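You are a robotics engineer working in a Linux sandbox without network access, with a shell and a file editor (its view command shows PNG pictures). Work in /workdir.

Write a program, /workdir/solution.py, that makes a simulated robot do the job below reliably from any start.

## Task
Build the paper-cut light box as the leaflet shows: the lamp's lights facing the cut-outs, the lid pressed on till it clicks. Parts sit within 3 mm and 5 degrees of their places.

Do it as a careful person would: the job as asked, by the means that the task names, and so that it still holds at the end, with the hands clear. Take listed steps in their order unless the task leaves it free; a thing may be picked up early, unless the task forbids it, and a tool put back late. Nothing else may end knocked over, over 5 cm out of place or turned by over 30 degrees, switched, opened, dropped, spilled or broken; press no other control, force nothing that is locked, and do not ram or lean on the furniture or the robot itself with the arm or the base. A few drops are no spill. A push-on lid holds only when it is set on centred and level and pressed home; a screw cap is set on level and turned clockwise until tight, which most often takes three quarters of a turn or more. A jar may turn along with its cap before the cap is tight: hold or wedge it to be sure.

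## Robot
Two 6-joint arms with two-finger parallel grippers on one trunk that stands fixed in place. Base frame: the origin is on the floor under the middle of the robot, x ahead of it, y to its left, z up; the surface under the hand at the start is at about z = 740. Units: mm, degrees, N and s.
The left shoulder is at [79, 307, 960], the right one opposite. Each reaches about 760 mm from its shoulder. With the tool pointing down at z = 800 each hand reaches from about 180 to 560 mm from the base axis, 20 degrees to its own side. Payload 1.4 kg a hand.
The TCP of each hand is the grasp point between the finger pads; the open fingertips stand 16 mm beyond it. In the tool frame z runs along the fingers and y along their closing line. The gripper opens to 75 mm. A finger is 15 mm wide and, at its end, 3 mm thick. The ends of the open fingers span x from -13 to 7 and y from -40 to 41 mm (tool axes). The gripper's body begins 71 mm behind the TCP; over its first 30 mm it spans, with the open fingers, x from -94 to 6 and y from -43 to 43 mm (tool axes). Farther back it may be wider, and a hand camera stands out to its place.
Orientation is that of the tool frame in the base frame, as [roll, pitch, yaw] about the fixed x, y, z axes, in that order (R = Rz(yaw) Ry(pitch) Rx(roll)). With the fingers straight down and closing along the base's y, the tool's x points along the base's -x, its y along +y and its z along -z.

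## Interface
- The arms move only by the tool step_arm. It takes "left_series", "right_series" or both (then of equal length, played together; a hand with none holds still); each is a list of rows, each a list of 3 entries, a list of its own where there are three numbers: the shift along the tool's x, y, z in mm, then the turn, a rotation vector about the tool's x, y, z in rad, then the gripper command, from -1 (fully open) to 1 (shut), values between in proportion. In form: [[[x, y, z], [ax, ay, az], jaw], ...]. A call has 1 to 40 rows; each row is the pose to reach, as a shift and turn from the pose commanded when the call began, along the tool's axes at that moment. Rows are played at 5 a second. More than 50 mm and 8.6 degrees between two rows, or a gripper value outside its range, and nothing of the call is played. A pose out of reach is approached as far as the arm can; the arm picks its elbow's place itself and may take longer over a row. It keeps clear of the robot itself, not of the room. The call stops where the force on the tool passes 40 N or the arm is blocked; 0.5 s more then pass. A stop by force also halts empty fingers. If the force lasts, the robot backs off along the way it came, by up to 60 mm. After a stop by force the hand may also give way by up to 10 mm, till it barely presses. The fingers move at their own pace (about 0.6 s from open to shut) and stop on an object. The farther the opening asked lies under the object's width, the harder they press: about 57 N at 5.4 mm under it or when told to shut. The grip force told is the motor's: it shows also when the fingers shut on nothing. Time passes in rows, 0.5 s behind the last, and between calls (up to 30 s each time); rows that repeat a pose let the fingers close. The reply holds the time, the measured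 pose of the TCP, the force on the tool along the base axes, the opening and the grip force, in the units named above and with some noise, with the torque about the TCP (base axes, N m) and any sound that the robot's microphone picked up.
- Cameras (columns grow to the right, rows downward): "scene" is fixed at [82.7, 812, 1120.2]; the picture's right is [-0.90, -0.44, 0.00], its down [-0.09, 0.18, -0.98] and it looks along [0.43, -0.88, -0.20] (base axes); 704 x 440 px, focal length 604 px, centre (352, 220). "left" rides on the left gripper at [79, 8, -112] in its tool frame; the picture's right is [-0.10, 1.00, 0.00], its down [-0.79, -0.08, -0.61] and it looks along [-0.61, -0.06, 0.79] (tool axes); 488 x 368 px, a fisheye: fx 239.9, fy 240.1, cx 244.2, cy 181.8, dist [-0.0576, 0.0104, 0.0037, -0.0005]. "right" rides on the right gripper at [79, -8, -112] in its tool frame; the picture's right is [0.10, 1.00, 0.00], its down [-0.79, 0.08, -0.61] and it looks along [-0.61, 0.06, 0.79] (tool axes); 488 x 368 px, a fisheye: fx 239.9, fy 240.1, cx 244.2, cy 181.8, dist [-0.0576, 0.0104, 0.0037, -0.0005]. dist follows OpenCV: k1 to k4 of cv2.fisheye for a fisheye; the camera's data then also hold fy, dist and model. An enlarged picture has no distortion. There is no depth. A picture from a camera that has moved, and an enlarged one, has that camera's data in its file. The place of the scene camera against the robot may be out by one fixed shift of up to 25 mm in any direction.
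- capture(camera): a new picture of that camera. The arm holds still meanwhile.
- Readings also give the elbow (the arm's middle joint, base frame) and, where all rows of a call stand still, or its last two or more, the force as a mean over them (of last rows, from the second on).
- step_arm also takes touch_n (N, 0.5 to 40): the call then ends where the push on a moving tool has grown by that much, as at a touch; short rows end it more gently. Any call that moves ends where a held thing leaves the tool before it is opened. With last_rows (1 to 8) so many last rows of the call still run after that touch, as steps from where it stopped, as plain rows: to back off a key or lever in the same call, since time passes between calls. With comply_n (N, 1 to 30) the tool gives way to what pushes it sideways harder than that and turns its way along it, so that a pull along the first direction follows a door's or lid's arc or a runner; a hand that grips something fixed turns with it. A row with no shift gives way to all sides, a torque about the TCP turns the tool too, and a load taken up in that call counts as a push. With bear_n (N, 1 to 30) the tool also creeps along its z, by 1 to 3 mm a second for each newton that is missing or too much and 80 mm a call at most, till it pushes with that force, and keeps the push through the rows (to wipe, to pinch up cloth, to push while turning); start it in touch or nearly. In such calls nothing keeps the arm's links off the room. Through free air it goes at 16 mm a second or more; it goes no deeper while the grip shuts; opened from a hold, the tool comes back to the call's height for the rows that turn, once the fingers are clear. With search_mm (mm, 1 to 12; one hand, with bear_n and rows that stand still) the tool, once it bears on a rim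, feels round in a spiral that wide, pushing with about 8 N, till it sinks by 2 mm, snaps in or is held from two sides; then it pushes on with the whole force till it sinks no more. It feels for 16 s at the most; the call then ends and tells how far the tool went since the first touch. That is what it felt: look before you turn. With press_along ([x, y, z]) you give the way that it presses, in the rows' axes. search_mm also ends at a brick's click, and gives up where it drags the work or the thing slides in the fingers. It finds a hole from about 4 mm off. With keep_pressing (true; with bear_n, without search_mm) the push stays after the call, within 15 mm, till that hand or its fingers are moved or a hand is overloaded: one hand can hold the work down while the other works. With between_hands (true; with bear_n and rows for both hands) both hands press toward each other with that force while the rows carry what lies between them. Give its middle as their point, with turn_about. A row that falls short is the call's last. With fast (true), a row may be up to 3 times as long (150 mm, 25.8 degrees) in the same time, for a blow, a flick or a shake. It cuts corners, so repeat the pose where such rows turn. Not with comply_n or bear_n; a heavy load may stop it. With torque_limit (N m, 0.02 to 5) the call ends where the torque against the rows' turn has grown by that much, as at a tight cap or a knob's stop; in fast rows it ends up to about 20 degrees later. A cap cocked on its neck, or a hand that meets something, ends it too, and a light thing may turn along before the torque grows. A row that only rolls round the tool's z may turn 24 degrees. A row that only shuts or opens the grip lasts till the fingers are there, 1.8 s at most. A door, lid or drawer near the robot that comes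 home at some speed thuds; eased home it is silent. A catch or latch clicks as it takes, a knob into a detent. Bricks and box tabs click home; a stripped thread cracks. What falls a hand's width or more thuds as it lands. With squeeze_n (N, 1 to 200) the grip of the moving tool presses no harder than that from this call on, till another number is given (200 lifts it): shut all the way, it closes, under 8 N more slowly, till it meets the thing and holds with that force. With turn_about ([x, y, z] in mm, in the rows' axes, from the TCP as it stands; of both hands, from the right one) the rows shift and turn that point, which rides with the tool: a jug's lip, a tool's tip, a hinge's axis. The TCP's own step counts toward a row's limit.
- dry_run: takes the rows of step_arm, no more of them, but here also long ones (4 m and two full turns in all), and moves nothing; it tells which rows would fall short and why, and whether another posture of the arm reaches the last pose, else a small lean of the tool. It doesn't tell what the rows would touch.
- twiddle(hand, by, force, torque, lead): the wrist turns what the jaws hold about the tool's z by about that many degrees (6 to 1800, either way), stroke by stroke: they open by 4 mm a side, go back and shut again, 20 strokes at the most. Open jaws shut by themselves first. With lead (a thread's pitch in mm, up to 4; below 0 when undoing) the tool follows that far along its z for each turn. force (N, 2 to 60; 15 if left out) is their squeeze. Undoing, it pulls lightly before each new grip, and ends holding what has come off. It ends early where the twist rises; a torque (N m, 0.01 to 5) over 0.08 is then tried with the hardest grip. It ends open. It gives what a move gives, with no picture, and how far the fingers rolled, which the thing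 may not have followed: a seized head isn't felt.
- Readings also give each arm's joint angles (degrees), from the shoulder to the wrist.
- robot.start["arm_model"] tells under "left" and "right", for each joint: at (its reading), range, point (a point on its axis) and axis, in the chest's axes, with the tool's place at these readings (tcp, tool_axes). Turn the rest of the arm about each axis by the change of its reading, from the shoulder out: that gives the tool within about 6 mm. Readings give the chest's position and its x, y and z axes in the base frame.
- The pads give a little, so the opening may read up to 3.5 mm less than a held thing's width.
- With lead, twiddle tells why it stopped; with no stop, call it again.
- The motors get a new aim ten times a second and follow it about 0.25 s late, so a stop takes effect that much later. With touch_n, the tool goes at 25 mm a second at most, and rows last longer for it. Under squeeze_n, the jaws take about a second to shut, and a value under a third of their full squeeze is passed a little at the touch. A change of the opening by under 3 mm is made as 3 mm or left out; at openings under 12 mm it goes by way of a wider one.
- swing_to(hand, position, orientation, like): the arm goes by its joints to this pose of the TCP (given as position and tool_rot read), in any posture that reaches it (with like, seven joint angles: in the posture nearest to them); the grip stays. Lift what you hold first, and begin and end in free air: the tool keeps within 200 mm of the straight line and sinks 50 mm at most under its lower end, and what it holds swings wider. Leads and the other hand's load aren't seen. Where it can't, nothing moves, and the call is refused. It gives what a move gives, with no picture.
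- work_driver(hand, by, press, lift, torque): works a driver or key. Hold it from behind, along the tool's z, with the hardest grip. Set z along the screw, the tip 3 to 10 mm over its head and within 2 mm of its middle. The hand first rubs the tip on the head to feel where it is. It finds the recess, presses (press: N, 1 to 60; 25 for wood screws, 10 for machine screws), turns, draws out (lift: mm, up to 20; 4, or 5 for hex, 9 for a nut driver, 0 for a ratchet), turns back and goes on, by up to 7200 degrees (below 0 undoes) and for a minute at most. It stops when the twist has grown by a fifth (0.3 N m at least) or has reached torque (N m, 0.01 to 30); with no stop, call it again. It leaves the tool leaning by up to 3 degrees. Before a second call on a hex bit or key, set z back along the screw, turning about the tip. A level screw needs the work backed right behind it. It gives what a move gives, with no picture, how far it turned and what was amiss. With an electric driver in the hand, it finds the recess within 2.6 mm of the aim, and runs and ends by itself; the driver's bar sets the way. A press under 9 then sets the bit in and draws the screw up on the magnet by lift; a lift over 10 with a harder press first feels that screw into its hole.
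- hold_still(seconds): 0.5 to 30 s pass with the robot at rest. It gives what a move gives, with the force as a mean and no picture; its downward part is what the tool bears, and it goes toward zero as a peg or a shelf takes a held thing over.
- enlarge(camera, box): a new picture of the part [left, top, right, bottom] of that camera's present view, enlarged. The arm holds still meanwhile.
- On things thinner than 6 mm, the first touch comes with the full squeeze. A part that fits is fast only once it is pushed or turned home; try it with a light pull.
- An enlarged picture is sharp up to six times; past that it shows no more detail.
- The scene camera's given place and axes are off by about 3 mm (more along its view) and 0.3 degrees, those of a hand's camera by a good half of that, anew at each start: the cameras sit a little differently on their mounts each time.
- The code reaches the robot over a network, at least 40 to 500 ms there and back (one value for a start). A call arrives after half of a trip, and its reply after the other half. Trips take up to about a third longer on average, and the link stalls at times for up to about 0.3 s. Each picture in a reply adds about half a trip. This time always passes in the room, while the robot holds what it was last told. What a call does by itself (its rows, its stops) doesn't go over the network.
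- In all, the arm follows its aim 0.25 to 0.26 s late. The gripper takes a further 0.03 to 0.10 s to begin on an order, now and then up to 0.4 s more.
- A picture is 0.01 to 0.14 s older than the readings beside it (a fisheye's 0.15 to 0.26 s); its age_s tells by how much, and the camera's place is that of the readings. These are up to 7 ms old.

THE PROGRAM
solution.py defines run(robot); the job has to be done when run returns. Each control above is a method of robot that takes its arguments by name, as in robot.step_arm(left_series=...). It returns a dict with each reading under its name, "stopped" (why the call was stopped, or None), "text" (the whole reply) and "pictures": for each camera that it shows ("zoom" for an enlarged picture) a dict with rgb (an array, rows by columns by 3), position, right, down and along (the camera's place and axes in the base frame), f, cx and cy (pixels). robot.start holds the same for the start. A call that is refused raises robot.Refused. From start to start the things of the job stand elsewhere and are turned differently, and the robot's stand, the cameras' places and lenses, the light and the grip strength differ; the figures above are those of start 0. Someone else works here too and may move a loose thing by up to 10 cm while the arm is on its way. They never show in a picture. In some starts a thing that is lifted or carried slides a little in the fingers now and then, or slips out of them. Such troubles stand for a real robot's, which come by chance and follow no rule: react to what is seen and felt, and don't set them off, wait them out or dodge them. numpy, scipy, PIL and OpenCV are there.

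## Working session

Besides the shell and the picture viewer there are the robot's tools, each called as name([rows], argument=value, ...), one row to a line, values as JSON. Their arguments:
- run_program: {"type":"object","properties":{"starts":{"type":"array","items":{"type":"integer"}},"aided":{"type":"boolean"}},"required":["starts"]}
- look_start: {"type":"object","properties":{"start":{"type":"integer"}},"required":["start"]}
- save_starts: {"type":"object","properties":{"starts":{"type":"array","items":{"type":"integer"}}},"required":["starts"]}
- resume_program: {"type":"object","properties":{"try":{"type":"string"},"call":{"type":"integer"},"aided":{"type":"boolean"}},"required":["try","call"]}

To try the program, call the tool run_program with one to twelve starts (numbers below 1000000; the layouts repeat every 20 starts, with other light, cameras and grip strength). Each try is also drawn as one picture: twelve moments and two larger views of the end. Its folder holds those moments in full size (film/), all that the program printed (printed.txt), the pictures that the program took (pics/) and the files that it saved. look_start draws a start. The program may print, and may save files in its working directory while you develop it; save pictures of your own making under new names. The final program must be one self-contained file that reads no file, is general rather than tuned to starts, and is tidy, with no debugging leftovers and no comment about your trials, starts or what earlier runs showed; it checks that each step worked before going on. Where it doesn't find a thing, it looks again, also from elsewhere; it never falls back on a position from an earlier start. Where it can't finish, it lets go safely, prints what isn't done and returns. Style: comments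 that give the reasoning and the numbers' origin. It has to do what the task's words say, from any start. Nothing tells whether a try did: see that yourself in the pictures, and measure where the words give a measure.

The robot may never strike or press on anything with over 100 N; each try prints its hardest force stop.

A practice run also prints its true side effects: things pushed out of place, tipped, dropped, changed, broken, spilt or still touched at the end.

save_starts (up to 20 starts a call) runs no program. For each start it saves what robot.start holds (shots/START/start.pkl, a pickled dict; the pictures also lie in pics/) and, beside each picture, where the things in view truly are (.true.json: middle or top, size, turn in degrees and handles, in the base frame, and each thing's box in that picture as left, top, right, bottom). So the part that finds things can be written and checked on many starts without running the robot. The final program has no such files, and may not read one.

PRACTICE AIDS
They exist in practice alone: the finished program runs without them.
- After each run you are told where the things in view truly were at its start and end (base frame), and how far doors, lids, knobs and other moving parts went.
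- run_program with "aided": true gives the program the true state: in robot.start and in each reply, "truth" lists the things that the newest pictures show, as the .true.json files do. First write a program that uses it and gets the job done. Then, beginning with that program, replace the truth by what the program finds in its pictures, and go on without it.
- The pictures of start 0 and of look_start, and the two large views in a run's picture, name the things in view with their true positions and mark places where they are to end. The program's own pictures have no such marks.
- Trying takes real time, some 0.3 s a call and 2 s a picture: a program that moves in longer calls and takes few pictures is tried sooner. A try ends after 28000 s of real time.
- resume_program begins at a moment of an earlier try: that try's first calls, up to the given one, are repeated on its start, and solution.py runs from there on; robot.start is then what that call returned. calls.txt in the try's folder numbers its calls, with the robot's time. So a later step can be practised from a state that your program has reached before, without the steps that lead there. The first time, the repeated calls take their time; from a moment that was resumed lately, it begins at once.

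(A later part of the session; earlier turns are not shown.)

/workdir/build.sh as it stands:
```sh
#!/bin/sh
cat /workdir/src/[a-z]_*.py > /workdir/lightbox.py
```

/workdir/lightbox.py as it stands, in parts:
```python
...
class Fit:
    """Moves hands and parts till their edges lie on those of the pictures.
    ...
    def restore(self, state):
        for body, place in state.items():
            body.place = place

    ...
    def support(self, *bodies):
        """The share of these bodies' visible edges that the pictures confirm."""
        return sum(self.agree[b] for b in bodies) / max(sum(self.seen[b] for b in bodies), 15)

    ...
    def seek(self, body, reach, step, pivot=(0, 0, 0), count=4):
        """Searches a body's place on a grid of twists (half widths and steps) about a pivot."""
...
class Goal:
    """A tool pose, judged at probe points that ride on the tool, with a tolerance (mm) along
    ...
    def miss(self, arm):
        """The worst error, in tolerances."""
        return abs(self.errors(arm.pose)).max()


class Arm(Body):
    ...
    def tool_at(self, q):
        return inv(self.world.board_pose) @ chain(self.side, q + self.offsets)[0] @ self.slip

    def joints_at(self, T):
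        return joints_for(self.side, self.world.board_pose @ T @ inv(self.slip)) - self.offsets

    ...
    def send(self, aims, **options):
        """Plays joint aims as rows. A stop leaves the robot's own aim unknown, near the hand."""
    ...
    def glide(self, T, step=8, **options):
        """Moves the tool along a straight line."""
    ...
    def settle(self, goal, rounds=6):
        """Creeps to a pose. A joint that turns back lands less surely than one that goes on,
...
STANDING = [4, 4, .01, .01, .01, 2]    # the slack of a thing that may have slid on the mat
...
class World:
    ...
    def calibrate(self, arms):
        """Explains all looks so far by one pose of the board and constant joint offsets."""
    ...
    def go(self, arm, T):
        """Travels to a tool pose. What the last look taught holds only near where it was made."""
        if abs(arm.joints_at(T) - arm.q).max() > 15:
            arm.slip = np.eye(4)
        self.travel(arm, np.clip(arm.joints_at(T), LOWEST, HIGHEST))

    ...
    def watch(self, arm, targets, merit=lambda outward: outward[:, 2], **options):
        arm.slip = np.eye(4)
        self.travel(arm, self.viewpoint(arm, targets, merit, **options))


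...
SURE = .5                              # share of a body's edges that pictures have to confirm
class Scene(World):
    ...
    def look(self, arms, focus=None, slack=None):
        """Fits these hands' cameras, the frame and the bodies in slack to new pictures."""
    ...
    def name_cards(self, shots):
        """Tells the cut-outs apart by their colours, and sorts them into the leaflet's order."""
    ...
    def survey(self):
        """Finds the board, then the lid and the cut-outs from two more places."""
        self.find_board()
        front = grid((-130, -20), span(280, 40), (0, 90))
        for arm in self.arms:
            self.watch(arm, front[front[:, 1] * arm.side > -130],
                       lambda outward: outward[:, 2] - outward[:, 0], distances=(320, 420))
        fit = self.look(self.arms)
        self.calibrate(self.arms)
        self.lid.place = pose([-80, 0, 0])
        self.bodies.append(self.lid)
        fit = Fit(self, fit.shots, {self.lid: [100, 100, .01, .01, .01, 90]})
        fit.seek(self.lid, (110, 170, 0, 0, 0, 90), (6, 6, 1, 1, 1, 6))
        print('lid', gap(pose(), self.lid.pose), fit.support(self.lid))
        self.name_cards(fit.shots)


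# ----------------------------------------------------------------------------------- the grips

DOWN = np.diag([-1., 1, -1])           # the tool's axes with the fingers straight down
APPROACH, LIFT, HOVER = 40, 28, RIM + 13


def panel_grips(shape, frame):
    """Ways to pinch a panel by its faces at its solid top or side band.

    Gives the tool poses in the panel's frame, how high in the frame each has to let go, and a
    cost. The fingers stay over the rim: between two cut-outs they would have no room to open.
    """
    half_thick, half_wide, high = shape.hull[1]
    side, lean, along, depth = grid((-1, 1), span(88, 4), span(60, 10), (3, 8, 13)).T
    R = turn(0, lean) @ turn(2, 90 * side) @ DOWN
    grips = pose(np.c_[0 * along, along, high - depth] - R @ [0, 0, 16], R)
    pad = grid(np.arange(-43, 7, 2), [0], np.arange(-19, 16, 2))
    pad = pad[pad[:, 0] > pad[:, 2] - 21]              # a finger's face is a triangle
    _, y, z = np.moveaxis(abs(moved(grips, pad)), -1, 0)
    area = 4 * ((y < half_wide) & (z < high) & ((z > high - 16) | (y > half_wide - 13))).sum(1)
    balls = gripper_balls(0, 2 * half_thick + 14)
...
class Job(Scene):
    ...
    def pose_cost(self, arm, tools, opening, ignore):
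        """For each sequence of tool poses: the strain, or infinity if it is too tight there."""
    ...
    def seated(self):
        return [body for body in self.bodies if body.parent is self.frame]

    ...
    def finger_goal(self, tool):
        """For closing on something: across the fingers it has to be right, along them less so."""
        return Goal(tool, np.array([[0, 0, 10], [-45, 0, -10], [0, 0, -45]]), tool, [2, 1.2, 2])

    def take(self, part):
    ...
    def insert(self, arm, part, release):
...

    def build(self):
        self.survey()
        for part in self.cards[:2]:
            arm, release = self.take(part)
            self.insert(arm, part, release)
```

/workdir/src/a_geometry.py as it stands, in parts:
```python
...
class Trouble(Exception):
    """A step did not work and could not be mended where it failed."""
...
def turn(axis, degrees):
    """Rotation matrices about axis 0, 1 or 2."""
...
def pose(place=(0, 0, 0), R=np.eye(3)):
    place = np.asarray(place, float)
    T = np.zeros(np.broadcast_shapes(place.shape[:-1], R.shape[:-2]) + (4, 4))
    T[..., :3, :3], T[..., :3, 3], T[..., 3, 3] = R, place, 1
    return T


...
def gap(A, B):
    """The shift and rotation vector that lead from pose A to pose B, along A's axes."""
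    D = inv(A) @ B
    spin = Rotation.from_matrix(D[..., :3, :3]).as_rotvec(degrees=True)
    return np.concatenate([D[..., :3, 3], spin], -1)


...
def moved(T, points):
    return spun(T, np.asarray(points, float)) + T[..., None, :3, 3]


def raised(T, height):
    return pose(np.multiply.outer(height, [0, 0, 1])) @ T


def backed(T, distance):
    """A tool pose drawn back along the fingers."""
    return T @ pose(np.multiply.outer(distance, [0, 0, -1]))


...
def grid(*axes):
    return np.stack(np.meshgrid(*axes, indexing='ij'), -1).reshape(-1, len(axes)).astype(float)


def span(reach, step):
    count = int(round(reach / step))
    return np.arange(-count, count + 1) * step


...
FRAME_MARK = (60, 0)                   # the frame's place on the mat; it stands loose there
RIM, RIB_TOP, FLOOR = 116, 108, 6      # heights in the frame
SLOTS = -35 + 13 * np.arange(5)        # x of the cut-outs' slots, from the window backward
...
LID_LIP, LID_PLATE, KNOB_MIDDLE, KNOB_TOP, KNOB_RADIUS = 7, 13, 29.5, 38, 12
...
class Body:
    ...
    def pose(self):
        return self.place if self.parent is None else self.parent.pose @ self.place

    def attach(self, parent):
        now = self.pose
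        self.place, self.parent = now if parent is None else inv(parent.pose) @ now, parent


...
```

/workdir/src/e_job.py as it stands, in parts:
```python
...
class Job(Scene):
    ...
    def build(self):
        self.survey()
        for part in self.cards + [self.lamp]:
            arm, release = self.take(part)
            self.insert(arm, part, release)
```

```bash
cd /workdir && python3 - <<'EOF'
s=open('src/a_geometry.py').read()
s=s.replace("RIM, RIB_TOP, FLOOR = 116, 108, 6 ","RIM, RIB_TOP, FLOOR = 116, 108, 8 ")
open('src/a_geometry.py','w').write(s)
s=open('src/e_job.py').read()
s=s[:s.index("    def build(self):")]+'''    def lid_pose(self, height):
        """The lid over the frame, whichever way round is nearer to how it lies."""
        facing = self.frame.pose[:3, 0] @ self.lid.pose[:3, 0]
        return self.frame.pose @ pose([0, 0, height], turn(2, 0 if facing > 0 else 180))

    def plan_lid(self):
        """The arm and the grip on the knob: closing level, leaning only as the reach needs."""
        heading, lean = grid(np.arange(0, 360, 10), span(50, 5)).T
        R = turn(2, heading) @ turn(1, lean) @ DOWN
        grips = pose([0, 0, KNOB_MIDDLE] - R @ [-2.5, 0, 6], R)
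        choices = []
        for arm in self.arms:
            tools = self.lid.pose @ grips
            cost = abs(lean) / 8 + self.pose_cost(
                arm, np.array([backed(tools, APPROACH), tools, raised(tools, LIFT)]), 55, (self.lid,))
            tools = np.array([self.lid_pose(height) @ grips for height in (RIM + 15, RIM - 15)])
            cost += self.pose_cost(arm, tools, 40, (self.lid, self.frame, *self.seated()))
            choices.append((cost.min(), arm, grips[cost.argmin()]))
        cost, arm, grip = min(choices, key=lambda choice: choice[0])
        if np.isinf(cost):
            raise Trouble('the lid is out of reach')
        return arm, grip

    def take_lid(self):
        lid = self.lid
        arm, grip = self.plan_lid()
        print('lid', arm.name, gap(pose(), grip), lid.pose @ grip)
        arm.opening = 2 * KNOB_RADIUS + 30
        self.go(arm, backed(lid.pose @ grip, APPROACH))
        for distance in (APPROACH, 20, 0):
            if distance < APPROACH:
                tool = backed(lid.pose @ grip, distance)
                arm.glide(tool)
                arm.settle(self.finger_goal(tool), 3)
            fit = self.look([arm], None, {lid: STANDING})
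            self.calibrate([arm])
            print('  at', distance, gap(backed(lid.pose @ grip, distance), arm.pose), 'part', gap(pose(), lid.pose), fit.support(lid), fit.support(self.board))
        arm.settle(self.finger_goal(lid.pose @ grip), 3)
        print('  width', arm.grip(0, 5), gap(lid.pose @ grip, arm.pose))
        lid.attach(arm)
        arm.glide(raised(arm.pose, LIFT), step=4, free=False)
        return arm

    def close_box(self, arm):
        lid, other = self.lid, self.other(arm)
        marks = grid((-42, 42), (-70, 70), [0])

        def goal(height, tolerance):
            return Goal(self.lid_pose(height) @ inv(lid.place), moved(lid.place, marks),
                        self.frame.pose, tolerance)

        self.go(arm, goal(RIM + 15, 1).tool)
        targets = moved(self.frame.pose, grid((-49, 0, 49), span(79, 39.5), (RIM - 5, RIM + 29)))
        self.watch(other, targets, lambda way: -10 * (way[:, 2] - .45) ** 2 - 3 * (abs(way[:, 0]) - .7) ** 2)

        def check():
            fit = self.look(self.arms, targets, {lid: [2, 2, 2, 3, 3, 3]})
            self.calibrate(self.arms)
            print('   lid', gap(self.lid_pose(0), lid.pose), 'hand', gap(pose(), inv(lid.place)), 'frame', gap(pose(), self.frame.pose)[[0, 1, 5]], np.array([fit.support(b) for b in (lid, self.frame, self.board)]))

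        check()
        for height in (RIM + 4,):
            tolerance = [.8, .8, 1.2]
            arm.glide(goal(height, tolerance).tool, step=4)
            for _ in range(4):
                arm.settle(goal(height, tolerance), 4)
                check()
                if goal(height, tolerance).miss(arm) < 1.2:
                    break
        arm.glide(goal(RIM - LID_LIP, 1).tool, step=3, free=False)
        check()
        q0, a0 = arm.q.copy(), arm.aim.copy()
        T = arm.tool_at(a0)
        for depth in (4, 8, 12, 16, 20, 25, 30):
            r = arm.send([arm.joints_at(raised(T, -depth))] * 4)
            print(depth, 'aim-q', arm.aim - arm.q, 'dq', arm.q - q0, r.get(arm.name + '_mean force'), r[arm.name + '_torque'])
            check()
        arm.send([a0] * 3)
        arm.grip(50, 4)
        lid.attach(None)
        check()
        arm.glide(backed(arm.pose, 40))

    def build(self):
        self.survey()
        for part in self.cards + [self.lamp]:
            arm, release = self.take(part)
            self.insert(arm, part, release)
        self.close_box(self.take_lid())
'''
open('src/e_job.py','w').write(s)
EOF
./build.sh;  sed -i 's/for part in self.cards + \[self.lamp\]:/for part in [self.lamp]:/' lightbox.py
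```

```text
(no output)
```

run_program(starts=[12])

```text
start 12: the program ran to its end; ended at 221 s after 183 calls; force stops 0; side effects: none; picture: runs/011_start12/film.png
truly, at the start (base frame, mm): snowman cut-out middle [390.0, -250.0, 798.0], turned -90.0 degrees; fir tree cut-out middle [280.0, 200.0, 798.0], turned -90.0 degrees; village cut-out middle [280.0, -250.0, 798.0], turned -90.0 degrees; mountain cut-out middle [470.0, 200.0, 798.0], turned -90.0 degrees; night sky cut-out middle [375.0, 200.0, 798.0], turned -90.0 degrees; battery lamp panel middle [485.0, -250.0, 797.0], turned -90.0 degrees; light box lid middle [296.0, 29.0, 767.0], turned -76.0 degrees; light box frame middle [430.0, -25.0, 806.0], turned -90.0 degrees; light box board middle [370.0, -25.0, 753.0], turned -90.0 degrees; light box leaflet middle [637.0, 80.0, 873.0], turned -89.0 degrees
truly, at the end (base frame, mm): snowman cut-out middle [390.0, -250.0, 798.0], turned -90.0 degrees; fir tree cut-out middle [280.0, 200.0, 798.0], turned -90.0 degrees; village cut-out middle [280.0, -250.0, 798.0], turned -90.0 degrees; mountain cut-out middle [470.0, 200.0, 798.0], turned -90.0 degrees; night sky cut-out middle [375.0, 200.0, 798.0], turned -90.0 degrees; battery lamp panel middle [464.0, -25.0, 805.0], turned -90.0 degrees; light box lid middle [292.0, -35.0, 767.0], turned -76.0 degrees; light box frame middle [430.0, -25.0, 806.0], turned -90.0 degrees; light box board middle [370.0, -25.0, 753.0], turned -90.0 degrees; light box leaflet middle [637.0, 80.0, 873.0], turned -89.0 degrees
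1 -167.24   61.46   -4.87] frame [60.13  0.8   0.01] [0.47 0.83 0.85]
   [look 22 call 141]   lid [  0.23   0.38 109.     0.07  -0.25  -0.19] hand [  -4.66   -6.21   38.32 -167.35   61.36   -4.95] frame [60.13  0.65  0.04] [0.6  0.83 0.85]
4 aim-q [ 0.33 -1.58  0.72 -0.75  0.68  0.51] dq [ 0.03 -0.02  0.98 -1.09 -0.01  0.01] [7.41, 6.31, 0.96] [-0.02, 0.12, 0.02]
   [look 23 call 146]   lid [  0.21   0.05 102.92   0.12  -0.17  -0.19] hand [  -5.08   -5.45   40.21 -167.4    61.28   -5.06] frame [60.3   0.44  0.02] [0.66 0.83 0.86]
8 aim-q [ 0.35 -1.58  0.94 -0.88  0.66  0.55] dq [ 0.01 -0.04  1.69 -2.02  0.03 -0.01] [6.85, 6.13, 0.66] [-0.04, 0.15, 0.05]
   [look 24 call 151]   lid [ -0.06  -0.77 102.66  -0.26   0.22  -0.35] hand [  -5.14   -4.68   37.73 -166.81   60.85   -5.68] frame [60.29  0.45  0.01] [0.68 0.83 0.86]
12 aim-q [ 0.22 -1.33  0.98 -0.9   0.57  0.33] dq [ 0.06 -0.03  2.2  -2.78  0.06  0.11] [6.78, 5.61, 0.93] [-0.01, 0.1, 0.09]
   [look 25 call 156]   lid [ -0.11   0.   102.58   0.04   0.57  -0.35] hand [  -4.87   -4.73   35.76 -166.72   60.77   -6.53] frame [60.3   0.56 -0.  ] [0.69 0.83 0.86]
16 aim-q [ 0.24 -1.15  0.93 -0.81  0.58  0.38] dq [ 0.07 -0.03  2.9  -3.68  0.08  0.16] [6.24, 5.06, 0.72] [-0.01, 0.06, 0.09]
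   [look 26 call 161]   lid [ -0.21  -0.92 102.63  -0.31   0.35  -0.53] hand [  -4.64   -3.82   32.93 -166.36   60.47   -6.13] frame [60.32  0.47  0.  ] [0.63 0.83 0.87]
20 aim-q [ 0.21 -0.89  1.03 -0.88  0.63  0.32] dq [ 0.1  -0.04  3.36 -4.41  0.06  0.21] [5.39, 4.42, 1.18] [-0.01, 0.1, 0.1]
   [look 27 call 166]   lid [ -0.25  -0.12 102.28   0.04   0.99  -0.35] hand [  -4.47   -3.79   31.64 -166.1    60.64   -7.48] frame [60.3   0.43  0.  ] [0.73 0.83 0.86]
25 aim-q [ 0.21 -0.62  1.05 -0.84  0.55  0.36] dq [ 0.11 -0.04  4.1  -5.47  0.09  0.21] [4.66, 3.91, 1.46] [0.02, 0.12, 0.05]
   [look 28 call 171]   lid [ -0.    -0.76 102.59  -0.23   0.3   -0.39] hand [  -3.9    -2.79   28.31 -165.87   60.51   -6.57] frame [60.3   0.48 -0.  ] [0.68 0.83 0.86]
30 aim-q [ 0.18 -0.36  1.03 -0.83  0.59  0.34] dq [ 0.13 -0.03  4.85 -6.46  0.07  0.21] [3.57, 2.95, 1.78] [0.01, 0.15, 0.07]
   [look 29 call 176]   lid [ -0.37  -0.29 101.48   0.02   1.76  -0.4 ] hand [  -4.06   -2.87   26.42 -165.33   60.23   -8.98] frame [60.31  0.48 -0.01] [0.72 0.83 0.86]
   [look 30 call 182]   lid [ -6.5   -4.86 114.81  -0.7    3.42   0.11] hand [ -47.02    8.1  -117.73    0.7    -3.41   -0.2 ] frame [60.47 -1.61  0.1 ] [0.49 0.81 0.8 ]
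243.3566300868988
```

```bash
cd /workdir && cat runs/011_start12/printed.txt
```

```text
   [look 1 call 8]lid [-74.45  53.46   0.    -0.    -0.    14.29] 0.7706558744913243
tones [[ 0.17  0.02 -0.01]
 [-0.67 -0.28  0.38]
 [-0.6   0.99 -0.48]
 [-0.29 -0.75  0.28]
 [-0.76 -1.02 -0.12]]
lamp right grip [   0.    -40.28  102.26 -104.09 -104.09  -37.89] lean 0 direct True 32.0
   [look 2 call 11]  at 40 [ 3.73  6.5  -0.77 -0.58 -0.83 -1.43] part [ 115.   -224.92    0.01    0.      0.08   -0.  ] 0.6376228941361095 0.8398534078529832
   [look 3 call 16]  at 20 [-2.99 -0.64  1.65 -0.13  0.09  0.48] part [ 114.78 -224.98    0.03    0.02    0.15   -0.15] 0.6551340159657337 0.8531433158911824
   [look 4 call 20]  at 0 [ 1.1  -0.63 -0.86 -0.67 -0.19 -0.37] part [ 114.82 -224.96    0.03    0.02    0.21   -0.16] 0.6019184864021864 0.7441364877547
  width 14.3 [ 1.29 -0.81 -0.63 -0.81 -0.22 -0.2 ]
  lifted 14.3 [-1.3, -0.4, -4.3] [ 0.34 -1.9  -0.92  1.16 -0.97  0.33]
   [look 5 call 28]   part [ -1.18  -3.84 121.14  -1.75   1.14  -0.58] hand [  -0.81  -39.43  102.28 -104.4  -104.21  -37.75] frame [59.82 -0.82 -0.09] [0.7  0.77 0.75]
  stage 120
   [look 6 call 37]   part [ -1.54   3.16 119.6    0.64  -0.26   0.26] hand [  -0.83  -39.92  102.2  -104.29 -103.67  -37.39] frame [59.75 -0.76 -0.08] [0.75 0.86 0.8 ]
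   [look 7 call 45]   part [  1.2    0.75 119.95   1.01  -0.76  -0.3 ] hand [  -0.76  -39.68  102.27 -104.16 -103.72  -37.2 ] frame [59.83 -0.66 -0.07] [0.77 0.85 0.78]
   [look 8 call 53]   part [  1.7    0.72 120.63   1.12  -1.17  -0.35] hand [  -0.74  -39.8   102.36 -104.15 -103.73  -37.19] frame [59.83 -0.65 -0.07] [0.76 0.85 0.8 ]
   [look 9 call 61]   part [  0.19   0.27 119.38   1.12  -1.1   -0.4 ] hand [  -0.69  -39.85  102.52 -104.1  -103.74  -37.19] frame [59.88 -0.57 -0.07] [0.77 0.86 0.81]
  stage 96
   [look 10 call 67]   part [ 1.78 -0.79 97.14  0.15 -0.23 -0.4 ] hand [  -0.76  -39.77  102.25 -104.08 -103.74  -37.2 ] frame [59.89 -0.5  -0.07] [0.78 0.86 0.79]
  stage 70
   [look 11 call 73]   part [ 1.48 -0.27 70.68  0.06 -0.09 -0.16] hand [  -0.76  -39.78  102.72 -104.16 -103.81  -37.09] frame [59.87 -0.49 -0.07] [0.79 0.85 0.81]
  stage 32.0
   [look 12 call 79]   part [ 0.64  1.   33.87  0.13  0.23  0.23] hand [  -0.94  -39.91  102.34 -104.35 -104.17  -38.  ] frame [59.82 -0.64 -0.1 ] [0.78 0.86 0.78]
   [look 13 call 84]   part [ 0.39  0.21  9.09  0.11 -0.05 -0.04] hand [-33.69  -0.25  -9.06  -0.11   0.05   0.04] frame [59.89 -0.57 -0.07] [0.75 0.86 0.78]
lid right [  1.92  -1.61  35.5  169.14 -61.56   0.  ] [[  0.9   -0.43   0.   -72.2 ]
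 [ -0.43  -0.9   -0.    52.37]
 [  0.     0.    -1.    35.5 ]
 [  0.     0.     0.     1.  ]]
   [look 14 call 89]  at 40 [ 3.77 -3.08  1.43  0.79 -0.91  1.49] part [-74.86  54.8    0.    -0.    -0.    15.13] 0.14260696820579186 0.8693117331699337
   [look 15 call 92]  at 20 [-1.1   0.71  1.91 -0.15 -0.04  0.02] part [-74.94  54.5    0.    -0.    -0.    15.63] 0.14942892769203048 0.8213951842468602
   [look 16 call 97]  at 0 [-1.07 -2.25 -0.54  0.2  -0.04 -0.24] part [-75.31  53.48   0.    -0.    -0.    15.46] 0.1814092704201561 0.8464137844731591
  width 0.0 [-0.02 -1.48 -0.53  0.79  0.17  0.25]
   [look 17 call 109]   lid [  3.01   0.85 129.99   0.48   0.42  -0.17] hand [   1.1    -0.58   36.4  -168.75   61.8    -0.69] frame [60.13  0.17  0.06] [0.36 0.81 0.82]
   [look 18 call 118]   lid [  1.4   -2.32 118.24   0.13   0.34  -0.25] hand [   0.21   -0.94   36.54 -168.52   61.98   -1.91] frame [60.13  0.21  0.05] [0.32 0.83 0.85]
   [look 19 call 125]   lid [  1.18  -0.3  120.19   0.37   0.37   0.13] hand [  -1.46   -0.64   36.63 -168.47   61.87   -2.36] frame [60.16  0.43  0.04] [0.36 0.83 0.84]
   [look 20 call 130]   lid [  0.75   2.74 119.22  -0.32   1.07   0.16] hand [  -3.32   -2.92   36.74 -167.79   61.7    -3.71] frame [60.15  0.53  0.02] [0.44 0.83 0.85]
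   [look 21 call 136]   lid [  0.44   2.03 119.08  -0.35   1.27   0.03] hand [  -4.84   -4.92   37.31 -167.24   61.46   -4.87] frame [60.13  0.8   0.01] [0.47 0.83 0.85]
   [look 22 call 141]   lid [  0.23   0.38 109.     0.07  -0.25  -0.19] hand [  -4.66   -6.21   38.32 -167.35   61.36   -4.95] frame [60.13  0.65  0.04] [0.6  0.83 0.85]
4 aim-q [ 0.33 -1.58  0.72 -0.75  0.68  0.51] dq [ 0.03 -0.02  0.98 -1.09 -0.01  0.01] [7.41, 6.31, 0.96] [-0.02, 0.12, 0.02]
   [look 23 call 146]   lid [  0.21   0.05 102.92   0.12  -0.17  -0.19] hand [  -5.08   -5.45   40.21 -167.4    61.28   -5.06] frame [60.3   0.44  0.02] [0.66 0.83 0.86]
8 aim-q [ 0.35 -1.58  0.94 -0.88  0.66  0.55] dq [ 0.01 -0.04  1.69 -2.02  0.03 -0.01] [6.85, 6.13, 0.66] [-0.04, 0.15, 0.05]
   [look 24 call 151]   lid [ -0.06  -0.77 102.66  -0.26   0.22  -0.35] hand [  -5.14   -4.68   37.73 -166.81   60.85   -5.68] frame [60.29  0.45  0.01] [0.68 0.83 0.86]
12 aim-q [ 0.22 -1.33  0.98 -0.9   0.57  0.33] dq [ 0.06 -0.03  2.2  -2.78  0.06  0.11] [6.78, 5.61, 0.93] [-0.01, 0.1, 0.09]
   [look 25 call 156]   lid [ -0.11   0.   102.58   0.04   0.57  -0.35] hand [  -4.87   -4.73   35.76 -166.72   60.77   -6.53] frame [60.3   0.56 -0.  ] [0.69 0.83 0.86]
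16 aim-q [ 0.24 -1.15  0.93 -0.81  0.58  0.38] dq [ 0.07 -0.03  2.9  -3.68  0.08  0.16] [6.24, 5.06, 0.72] [-0.01, 0.06, 0.09]
   [look 26 call 161]   lid [ -0.21  -0.92 102.63  -0.31   0.35  -0.53] hand [  -4.64   -3.82   32.93 -166.36   60.47   -6.13] frame [60.32  0.47  0.  ] [0.63 0.83 0.87]
20 aim-q [ 0.21 -0.89  1.03 -0.88  0.63  0.32] dq [ 0.1  -0.04  3.36 -4.41  0.06  0.21] [5.39, 4.42, 1.18] [-0.01, 0.1, 0.1]
   [look 27 call 166]   lid [ -0.25  -0.12 102.28   0.04   0.99  -0.35] hand [  -4.47   -3.79   31.64 -166.1    60.64   -7.48] frame [60.3   0.43  0.  ] [0.73 0.83 0.86]
25 aim-q [ 0.21 -0.62  1.05 -0.84  0.55  0.36] dq [ 0.11 -0.04  4.1  -5.47  0.09  0.21] [4.66, 3.91, 1.46] [0.02, 0.12, 0.05]
   [look 28 call 171]   lid [ -0.    -0.76 102.59  -0.23   0.3   -0.39] hand [  -3.9    -2.79   28.31 -165.87   60.51   -6.57] frame [60.3   0.48 -0.  ] [0.68 0.83 0.86]
30 aim-q [ 0.18 -0.36  1.03 -0.83  0.59  0.34] dq [ 0.13 -0.03  4.85 -6.46  0.07  0.21] [3.57, 2.95, 1.78] [0.01, 0.15, 0.07]
   [look 29 call 176]   lid [ -0.37  -0.29 101.48   0.02   1.76  -0.4 ] hand [  -4.06   -2.87   26.42 -165.33   60.23   -8.98] frame [60.31  0.48 -0.01] [0.72 0.83 0.86]
   [look 30 call 182]   lid [ -6.5   -4.86 114.81  -0.7    3.42   0.11] hand [ -47.02    8.1  -117.73    0.7    -3.41   -0.2 ] frame [60.47 -1.61  0.1 ] [0.49 0.81 0.8 ]
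243.3566300868988
```

```bash
cd /workdir && python3 - <<'EOF'
s=open('src/e_job.py').read()
old=s[s.index("        fit = self.look(self.arms)\n        self.calibrate(self.arms)\n        self.lid.place"):s.index("# ----------------------------------------------------------------------------------- the grips")]
new='''        fit = self.look(self.arms)
        self.calibrate(self.arms)
        self.name_cards(fit.shots)
        self.lid.place = pose([-80, 0, 0])
        self.bodies.append(self.lid)
        self.find_loose(self.lid, fit.shots)

    def search_mat(self, body, shots):
        """Searches these pictures for a thing that stands loose near where it was."""
        fit = Fit(self, shots, {body: [100, 100, .01, .01, .01, 90]})
        fit.seek(body, (120, 160, 0, 0, 0, 90), (5, 5, 1, 1, 1, 5))
        print('search', body.name, gap(pose(), body.pose), fit.support(body), fit.seen[body])
        if fit.support(body) > SURE and fit.seen[body] > 30:
            return True
        fit.restore(fit.expected)
        return False

    def find_loose(self, body, shots=()):
        """Finds the lid or the frame, in the pictures given or else from new places."""
        if shots and self.search_mat(body, shots):
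            return
        around = body.pose[:3, 3] + grid(span(100, 50), span(140, 70), [30])
        for arm in [arm for arm in self.arms if arm.load is None] * 2:
            self.watch(arm, around, distances=(280, 400))
            if self.search_mat(body, self.look([arm]).shots):
                return
        raise Trouble(f'the {body.name} is not to be seen')


'''
s=s.replace(old,new)
s=s.replace('''            print('  at', distance, gap(backed(lid.pose @ grip, distance), arm.pose), 'part', gap(pose(), lid.pose), fit.support(lid), fit.support(self.board))
''','''            print('  at', distance, gap(backed(lid.pose @ grip, distance), arm.pose), 'part', gap(pose(), lid.pose), fit.support(lid), fit.support(self.board))
            if fit.support(lid) < .4:
                arm.glide(backed(arm.pose, 50))
                self.find_loose(lid)
                return self.take_lid()
''')
open('src/e_job.py','w').write(s)
EOF
./build.sh;  sed -i 's/for part in self.cards + \[self.lamp\]:/for part in []:/' lightbox.py
```

```text
(no output)
```

run_program(starts=[12,0])

```text
start 12: the program ran to its end; ended at 127 s after 106 calls; force stops 0; side effects: none; picture: runs/012_start12/film.png
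truly, at the start (base frame, mm): snowman cut-out middle [390.0, -250.0, 798.0], turned -90.0 degrees; fir tree cut-out middle [280.0, 200.0, 798.0], turned -90.0 degrees; village cut-out middle [280.0, -250.0, 798.0], turned -90.0 degrees; mountain cut-out middle [470.0, 200.0, 798.0], turned -90.0 degrees; night sky cut-out middle [375.0, 200.0, 798.0], turned -90.0 degrees; battery lamp panel middle [485.0, -250.0, 797.0], turned -90.0 degrees; light box lid middle [296.0, 29.0, 767.0], turned -76.0 degrees; light box frame middle [430.0, -25.0, 806.0], turned -90.0 degrees; light box board middle [370.0, -25.0, 753.0], turned -90.0 degrees; light box leaflet middle [637.0, 80.0, 873.0], turned -89.0 degrees
truly, at the end (base frame, mm): snowman cut-out middle [390.0, -250.0, 798.0], turned -90.0 degrees; fir tree cut-out middle [280.0, 200.0, 798.0], turned -90.0 degrees; village cut-out middle [280.0, -250.0, 798.0], turned -90.0 degrees; mountain cut-out middle [470.0, 200.0, 798.0], turned -90.0 degrees; night sky cut-out middle [375.0, 200.0, 798.0], turned -90.0 degrees; battery lamp panel middle [485.0, -250.0, 797.0], turned -90.0 degrees; light box lid middle [430.0, -25.0, 877.0], turned -90.0 degrees; light box frame middle [430.0, -25.0, 806.0], turned -90.0 degrees; light box board middle [370.0, -25.0, 753.0], turned -90.0 degrees; light box leaflet middle [637.0, 80.0, 873.0], turned -89.0 degrees
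ame [60.14  0.45  0.01] [0.72 0.83 0.85]
   [look 10 call 64]   lid [  0.22   0.31 112.25   0.12   0.04   0.01] hand [   3.69   -1.11   35.06 -168.8    61.84    1.77] frame [60.17  0.64  0.  ] [0.79 0.83 0.84]
4 aim-q [-0.25  1.46 -0.8  -0.44 -0.2  -0.46] dq [-0.01  0.06 -0.07 -0.02 -0.    0.05] [-6.68, -4.91, -0.35] [-0.01, -0.1, 0.01]
   [look 11 call 69]   lid [  0.29   0.23 112.21   0.08  -0.01  -0.02] hand [   3.72   -1.12   35.06 -168.76   61.83    1.8 ] frame [60.12  0.61  0.01] [0.8  0.82 0.84]
8 aim-q [-0.24  1.63 -0.22 -1.19 -0.21 -0.42] dq [-0.04  0.1  -0.07 -0.05 -0.02  0.03] [-3.93, -2.57, 2.21] [-0.06, -0.09, 0.0]
   [look 12 call 74]   lid [  0.32   0.25 112.1    0.06  -0.04  -0.02] hand [   3.75   -1.12   35.08 -168.74   61.82    1.83] frame [60.15  0.56  0.  ] [0.79 0.82 0.85]
12 aim-q [-0.27  1.77  0.42 -1.92 -0.24 -0.44] dq [-0.03  0.11 -0.03 -0.14 -0.01  0.04] [-1.25, -0.17, 4.57] [-0.08, -0.04, 0.0]
   [look 13 call 79]   lid [  0.36   0.2  111.88  -0.04  -0.14  -0.01] hand [   3.73   -1.12   35.07 -168.65   61.8     2.01] frame [60.22  0.53 -0.01] [0.79 0.85 0.84]
16 aim-q [-0.28  1.94  0.95 -2.59 -0.23 -0.46] dq [ 0.    0.11  0.07 -0.28 -0.01  0.06] [2.57, 4.01, 8.32] [-0.08, 0.0, 0.04]
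   [look 14 call 84]   lid [  0.38   0.15 111.51  -0.32  -0.42   0.02] hand [   3.75   -1.19   34.97 -168.49   61.73    2.57] frame [60.27  0.59 -0.02] [0.76 0.85 0.85]
20 aim-q [-0.26  2.06  1.56 -3.37 -0.24 -0.39] dq [ 0.    0.13  0.13 -0.34 -0.01  0.01] [2.69, 4.16, 10.2] [-0.03, -0.01, 0.02]
   [look 15 call 89]   lid [  0.34   0.16 111.45  -0.31  -0.45   0.03] hand [   3.7    -1.17   34.97 -168.53   61.69    2.61] frame [60.31  0.66 -0.04] [0.76 0.86 0.84]
25 aim-q [-0.31  2.73  1.52 -3.64 -0.31 -0.43] dq [ 0.03 -0.33  1.04 -1.13  0.07  0.02] [3.4, 5.05, 12.53] [-0.16, 0.34, 0.01]
   [look 16 call 94]   lid [  0.34   0.14 111.28  -0.13  -0.75   0.03] hand [   3.74   -1.14   35.06 -168.52   61.68    2.58] frame [60.28  0.69 -0.04] [0.77 0.85 0.84]
   TEXT 95 heard: snap
30 aim-q [-0.35  2.99  2.03 -4.39 -0.3  -0.47] dq [ 0.07 -0.35  1.35 -1.41  0.06  0.04] [2.63, 4.55, 13.89] [-0.19, 0.46, 0.01]
   [look 17 call 99]   lid [ -0.2    0.01 110.52  -0.28  -0.63   0.03] hand [   3.72   -1.17   34.95 -168.35   61.55    2.44] frame [60.39  0.68 -0.04] [0.78 0.85 0.84]
   [look 18 call 105]   lid [  0.2   -0.   110.23  -0.26  -0.52   0.  ] hand [ -61.55   -0.17 -109.69    0.26    0.51    0.03] frame [60.36  0.64 -0.03] [0.77 0.8  0.85]
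190.56578063964844

start 0: the program ran to its end; ended at 70 s after 22 calls; force stops 0; side effects: glow lid is still touched; picture: runs/012_start0/film.png
truly, at the start (base frame, mm): snowman cut-out middle [490.0, -300.0, 798.0], turned -90.0 degrees; fir tree cut-out middle [380.0, 150.0, 798.0], turned -90.0 degrees; village cut-out middle [380.0, -300.0, 798.0], turned -90.0 degrees; mountain cut-out middle [570.0, 150.0, 798.0], turned -90.0 degrees; night sky cut-out middle [475.0, 150.0, 798.0], turned -90.0 degrees; battery lamp panel middle [585.0, -300.0, 797.0], turned -90.0 degrees; light box lid middle [384.0, -117.0, 767.0], turned 53.0 degrees; light box board middle [470.0, -75.0, 753.0], turned -90.0 degrees; light box frame middle [530.0, -75.0, 806.0], turned -90.0 degrees
truly, at the end (base frame, mm): snowman cut-out middle [490.0, -300.0, 798.0], turned -90.0 degrees; fir tree cut-out middle [380.0, 150.0, 798.0], turned -90.0 degrees; village cut-out middle [380.0, -300.0, 798.0], turned -90.0 degrees; mountain cut-out middle [570.0, 150.0, 798.0], turned -90.0 degrees; night sky cut-out middle [475.0, 150.0, 798.0], turned -90.0 degrees; battery lamp panel middle [585.0, -300.0, 797.0], turned -90.0 degrees; light box lid middle [536.0, -79.0, 887.0], turned 89.0 degrees; light box frame middle [530.0, -75.0, 806.0], turned -90.0 degrees; light box board middle [470.0, -75.0, 753.0], turned -90.0 degrees; light box leaflet middle [759.0, 36.0, 873.0], turned -96.0 degrees
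   [look 1 call 8]tones [[-0.05  0.13 -0.01]
 [-0.77 -0.24  0.4 ]
 [-0.85  1.18 -0.63]
 [-0.41 -0.7   0.27]
 [-0.84 -1.   -0.12]]
search lid [-86.   -43.84   0.     0.    -0.   -37.33] 0.7347258121356067 214.3396617600411
lid right [  0.23  -0.19  35.99 160.56 -58.44  28.31] [[  0.21  -0.98   0.08 -85.94]
 [ -0.92  -0.22  -0.33 -44.13]
 [  0.34  -0.    -0.94  35.99]
 [  0.     0.     0.     1.  ]]
   [look 2 call 11]  at 40 [ 4.62 -7.82  1.54 -0.35 -0.65  0.23] part [-86.8  -43.     0.     0.     0.   -37.23] 0.7356879709564218 0.8577881638311521
   [look 3 call 13]  at 20 [ 0.15  0.58 -0.22 -0.29  0.13 -0.03] part [-86.62 -42.51   0.     0.     0.   -37.17] 0.7008572692466549 0.9128775488073417
   [look 4 call 15]  at 0 [-1.69  1.33 -1.15 -0.02  0.13 -0.54] part [-86.61 -42.9    0.     0.     0.   -37.31] 0.735835833507012 0.8744799278712821
  width 22.7 [ 1.74  0.03  0.31  0.18  0.63 -0.29]
Traceback (most recent call last):
  File "solution.py", line 6, in run
    try: j.build()
         ~~~~~~~^^
  File "/workdir/lightbox.py", line 1303, in build
    self.close_box(self.take_lid())
    ~~~~~~~~~~~~~~^^^^^^^^^^^^^^^^^
  File "/workdir/lightbox.py", line 1268, in close_box
    self.watch(other, targets, lambda way: -10 * (way[:, 2] - .45) ** 2 - 3 * (abs(way[:, 0]) - .7) ** 2)
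    ~~~~~~~~~~^^^^^^^^^^^^^^^^^^^^^^^^^^^^^^^^^^^^^^^^^^^^^^^^^^^^^^^^^^^^^^^^^^^^^^^^^^^^^^^^^^^^^^^^^^^
  File "/workdir/lightbox.py", line 928, in watch
    self.travel(arm, self.viewpoint(arm, targets, merit, **options))
    ~~~~~~~~~~~^^^^^^^^^^^^^^^^^^^^^^^^^^^^^^^^^^^^^^^^^^^^^^^^^^^^^
  File "/workdir/lightbox.py", line 879, in travel
    raise Trouble(f'the {arm.name} arm finds no free way')
lightbox.Trouble: the left arm finds no free way

106.17274379730225
```

```bash
cd /workdir && cat runs/012_start12/printed.txt | head -24 | cut -c1-220;  cat runs/012_start0/printed.txt | head -24 | cut -c1-220
```

```text
   [look 1 call 8]tones [[ 0.15  0.01 -0.02]
 [-0.69 -0.27  0.37]
 [-0.61  1.01 -0.5 ]
 [-0.31 -0.74  0.28]
 [-0.76 -1.02 -0.13]]
search lid [-74.42  53.45   0.    -0.    -0.    14.39] 0.766416870989814 227.53886054154623
lid right [  1.92  -1.61  35.5  169.14 -61.56   0.  ] [[  0.9   -0.43   0.   -72.17]
 [ -0.43  -0.9   -0.    52.37]
 [  0.     0.    -1.    35.5 ]
 [  0.     0.     0.     1.  ]]
   [look 2 call 12]  at 40 [ 5.44 -3.88 -1.43  0.87  0.29  0.21] part [-74.46  53.07   0.    -0.     0.    13.94] 0.8162250831786899 0.7951204353432766
   [look 3 call 15]  at 20 [ 1.42  0.18  1.83 -0.06 -0.28 -0.03] part [-74.39  52.8    0.     0.     0.    13.95] 0.7907638881824609 0.8477243778734099
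   [look 4 call 17]  at 0 [ 0.27 -0.01  0.05 -0.06 -0.34  0.34] part [-74.61  52.67   0.     0.     0.    13.96] 0.8042525931286401 0.8308746764272696
  width 22.8 [ 0.27 -0.46  0.14  0.03 -0.29  0.28]
   [look 5 call 26]   lid [ -1.67  -0.77 125.45  -0.34   0.66   0.06] hand [   2.79   -1.19   34.72 -168.73   62.02    0.99] frame [59.99  0.18  0.03] [0.77 0.82 0.82]
   [look 6 call 35]   lid [ -2.04  -0.87 116.14  -0.31   0.08   0.2 ] hand [   3.72   -1.22   35.   -168.76   62.08    1.65] frame [60.09  0.4   0.01] [0.79 0.84 0.84]
   [look 7 call 43]   lid [ -0.12   1.11 121.     0.7   -0.95   0.2 ] hand [   3.69   -1.15   34.98 -168.87   62.01    1.62] frame [60.15  0.57 -0.04] [0.75 0.81 0.85]
   [look 8 call 51]   lid [ -1.4   -1.61 118.75   0.4   -0.58   0.03] hand [   3.7    -1.17   34.92 -168.82   62.06    1.74] frame [60.12  0.38  0.03] [0.77 0.83 0.86]
   [look 9 call 59]   lid [  0.37   0.51 120.44   1.14  -1.38   0.07] hand [   3.66   -1.24   34.97 -168.78   61.95    1.67] frame [60.14  0.45  0.01] [0.72 0.83 0.85]
   [look 10 call 64]   lid [  0.22   0.31 112.25   0.12   0.04   0.01] hand [   3.69   -1.11   35.06 -168.8    61.84    1.77] frame [60.17  0.64  0.  ] [0.79 0.83 0.84]
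4 aim-q [-0.25  1.46 -0.8  -0.44 -0.2  -0.46] dq [-0.01  0.06 -0.07 -0.02 -0.    0.05] [-6.68, -4.91, -0.35] [-0.01, -0.1, 0.01]
   [look 11 call 69]   lid [  0.29   0.23 112.21   0.08  -0.01  -0.02] hand [   3.72   -1.12   35.06 -168.76   61.83    1.8 ] frame [60.12  0.61  0.01] [0.8  0.82 0.84]
8 aim-q [-0.24  1.63 -0.22 -1.19 -0.21 -0.42] dq [-0.04  0.1  -0.07 -0.05 -0.02  0.03] [-3.93, -2.57, 2.21] [-0.06, -0.09, 0.0]
   [look 12 call 74]   lid [  0.32   0.25 112.1    0.06  -0.04  -0.02] hand [   3.75   -1.12   35.08 -168.74   61.82    1.83] frame [60.15  0.56  0.  ] [0.79 0.82 0.85]
   [look 1 call 8]tones [[-0.05  0.13 -0.01]
 [-0.77 -0.24  0.4 ]
 [-0.85  1.18 -0.63]
 [-0.41 -0.7   0.27]
 [-0.84 -1.   -0.12]]
search lid [-86.   -43.84   0.     0.    -0.   -37.33] 0.7347258121356067 214.3396617600411
lid right [  0.23  -0.19  35.99 160.56 -58.44  28.31] [[  0.21  -0.98   0.08 -85.94]
 [ -0.92  -0.22  -0.33 -44.13]
 [  0.34  -0.    -0.94  35.99]
 [  0.     0.     0.     1.  ]]
   [look 2 call 11]  at 40 [ 4.62 -7.82  1.54 -0.35 -0.65  0.23] part [-86.8  -43.     0.     0.     0.   -37.23] 0.7356879709564218 0.8577881638311521
   [look 3 call 13]  at 20 [ 0.15  0.58 -0.22 -0.29  0.13 -0.03] part [-86.62 -42.51   0.     0.     0.   -37.17] 0.7008572692466549 0.9128775488073417
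   [look 4 call 15]  at 0 [-1.69  1.33 -1.15 -0.02  0.13 -0.54] part [-86.61 -42.9    0.     0.     0.   -37.31] 0.735835833507012 0.8744799278712821
  width 22.7 [ 1.74  0.03  0.31  0.18  0.63 -0.29]
Traceback (most recent call last):
  File "solution.py", line 6, in run
    try: j.build()
         ~~~~~~~^^
  File "/workdir/lightbox.py", line 1303, in build
    self.close_box(self.take_lid())
    ~~~~~~~~~~~~~~^^^^^^^^^^^^^^^^^
  File "/workdir/lightbox.py", line 1268, in close_box
    self.watch(other, targets, lambda way: -10 * (way[:, 2] - .45) ** 2 - 3 * (abs(way[:, 0]) - .7) ** 2)
    ~~~~~~~~~~^^^^^^^^^^^^^^^^^^^^^^^^^^^^^^^^^^^^^^^^^^^^^^^^^^^^^^^^^^^^^^^^^^^^^^^^^^^^^^^^^^^^^^^^^^^
```

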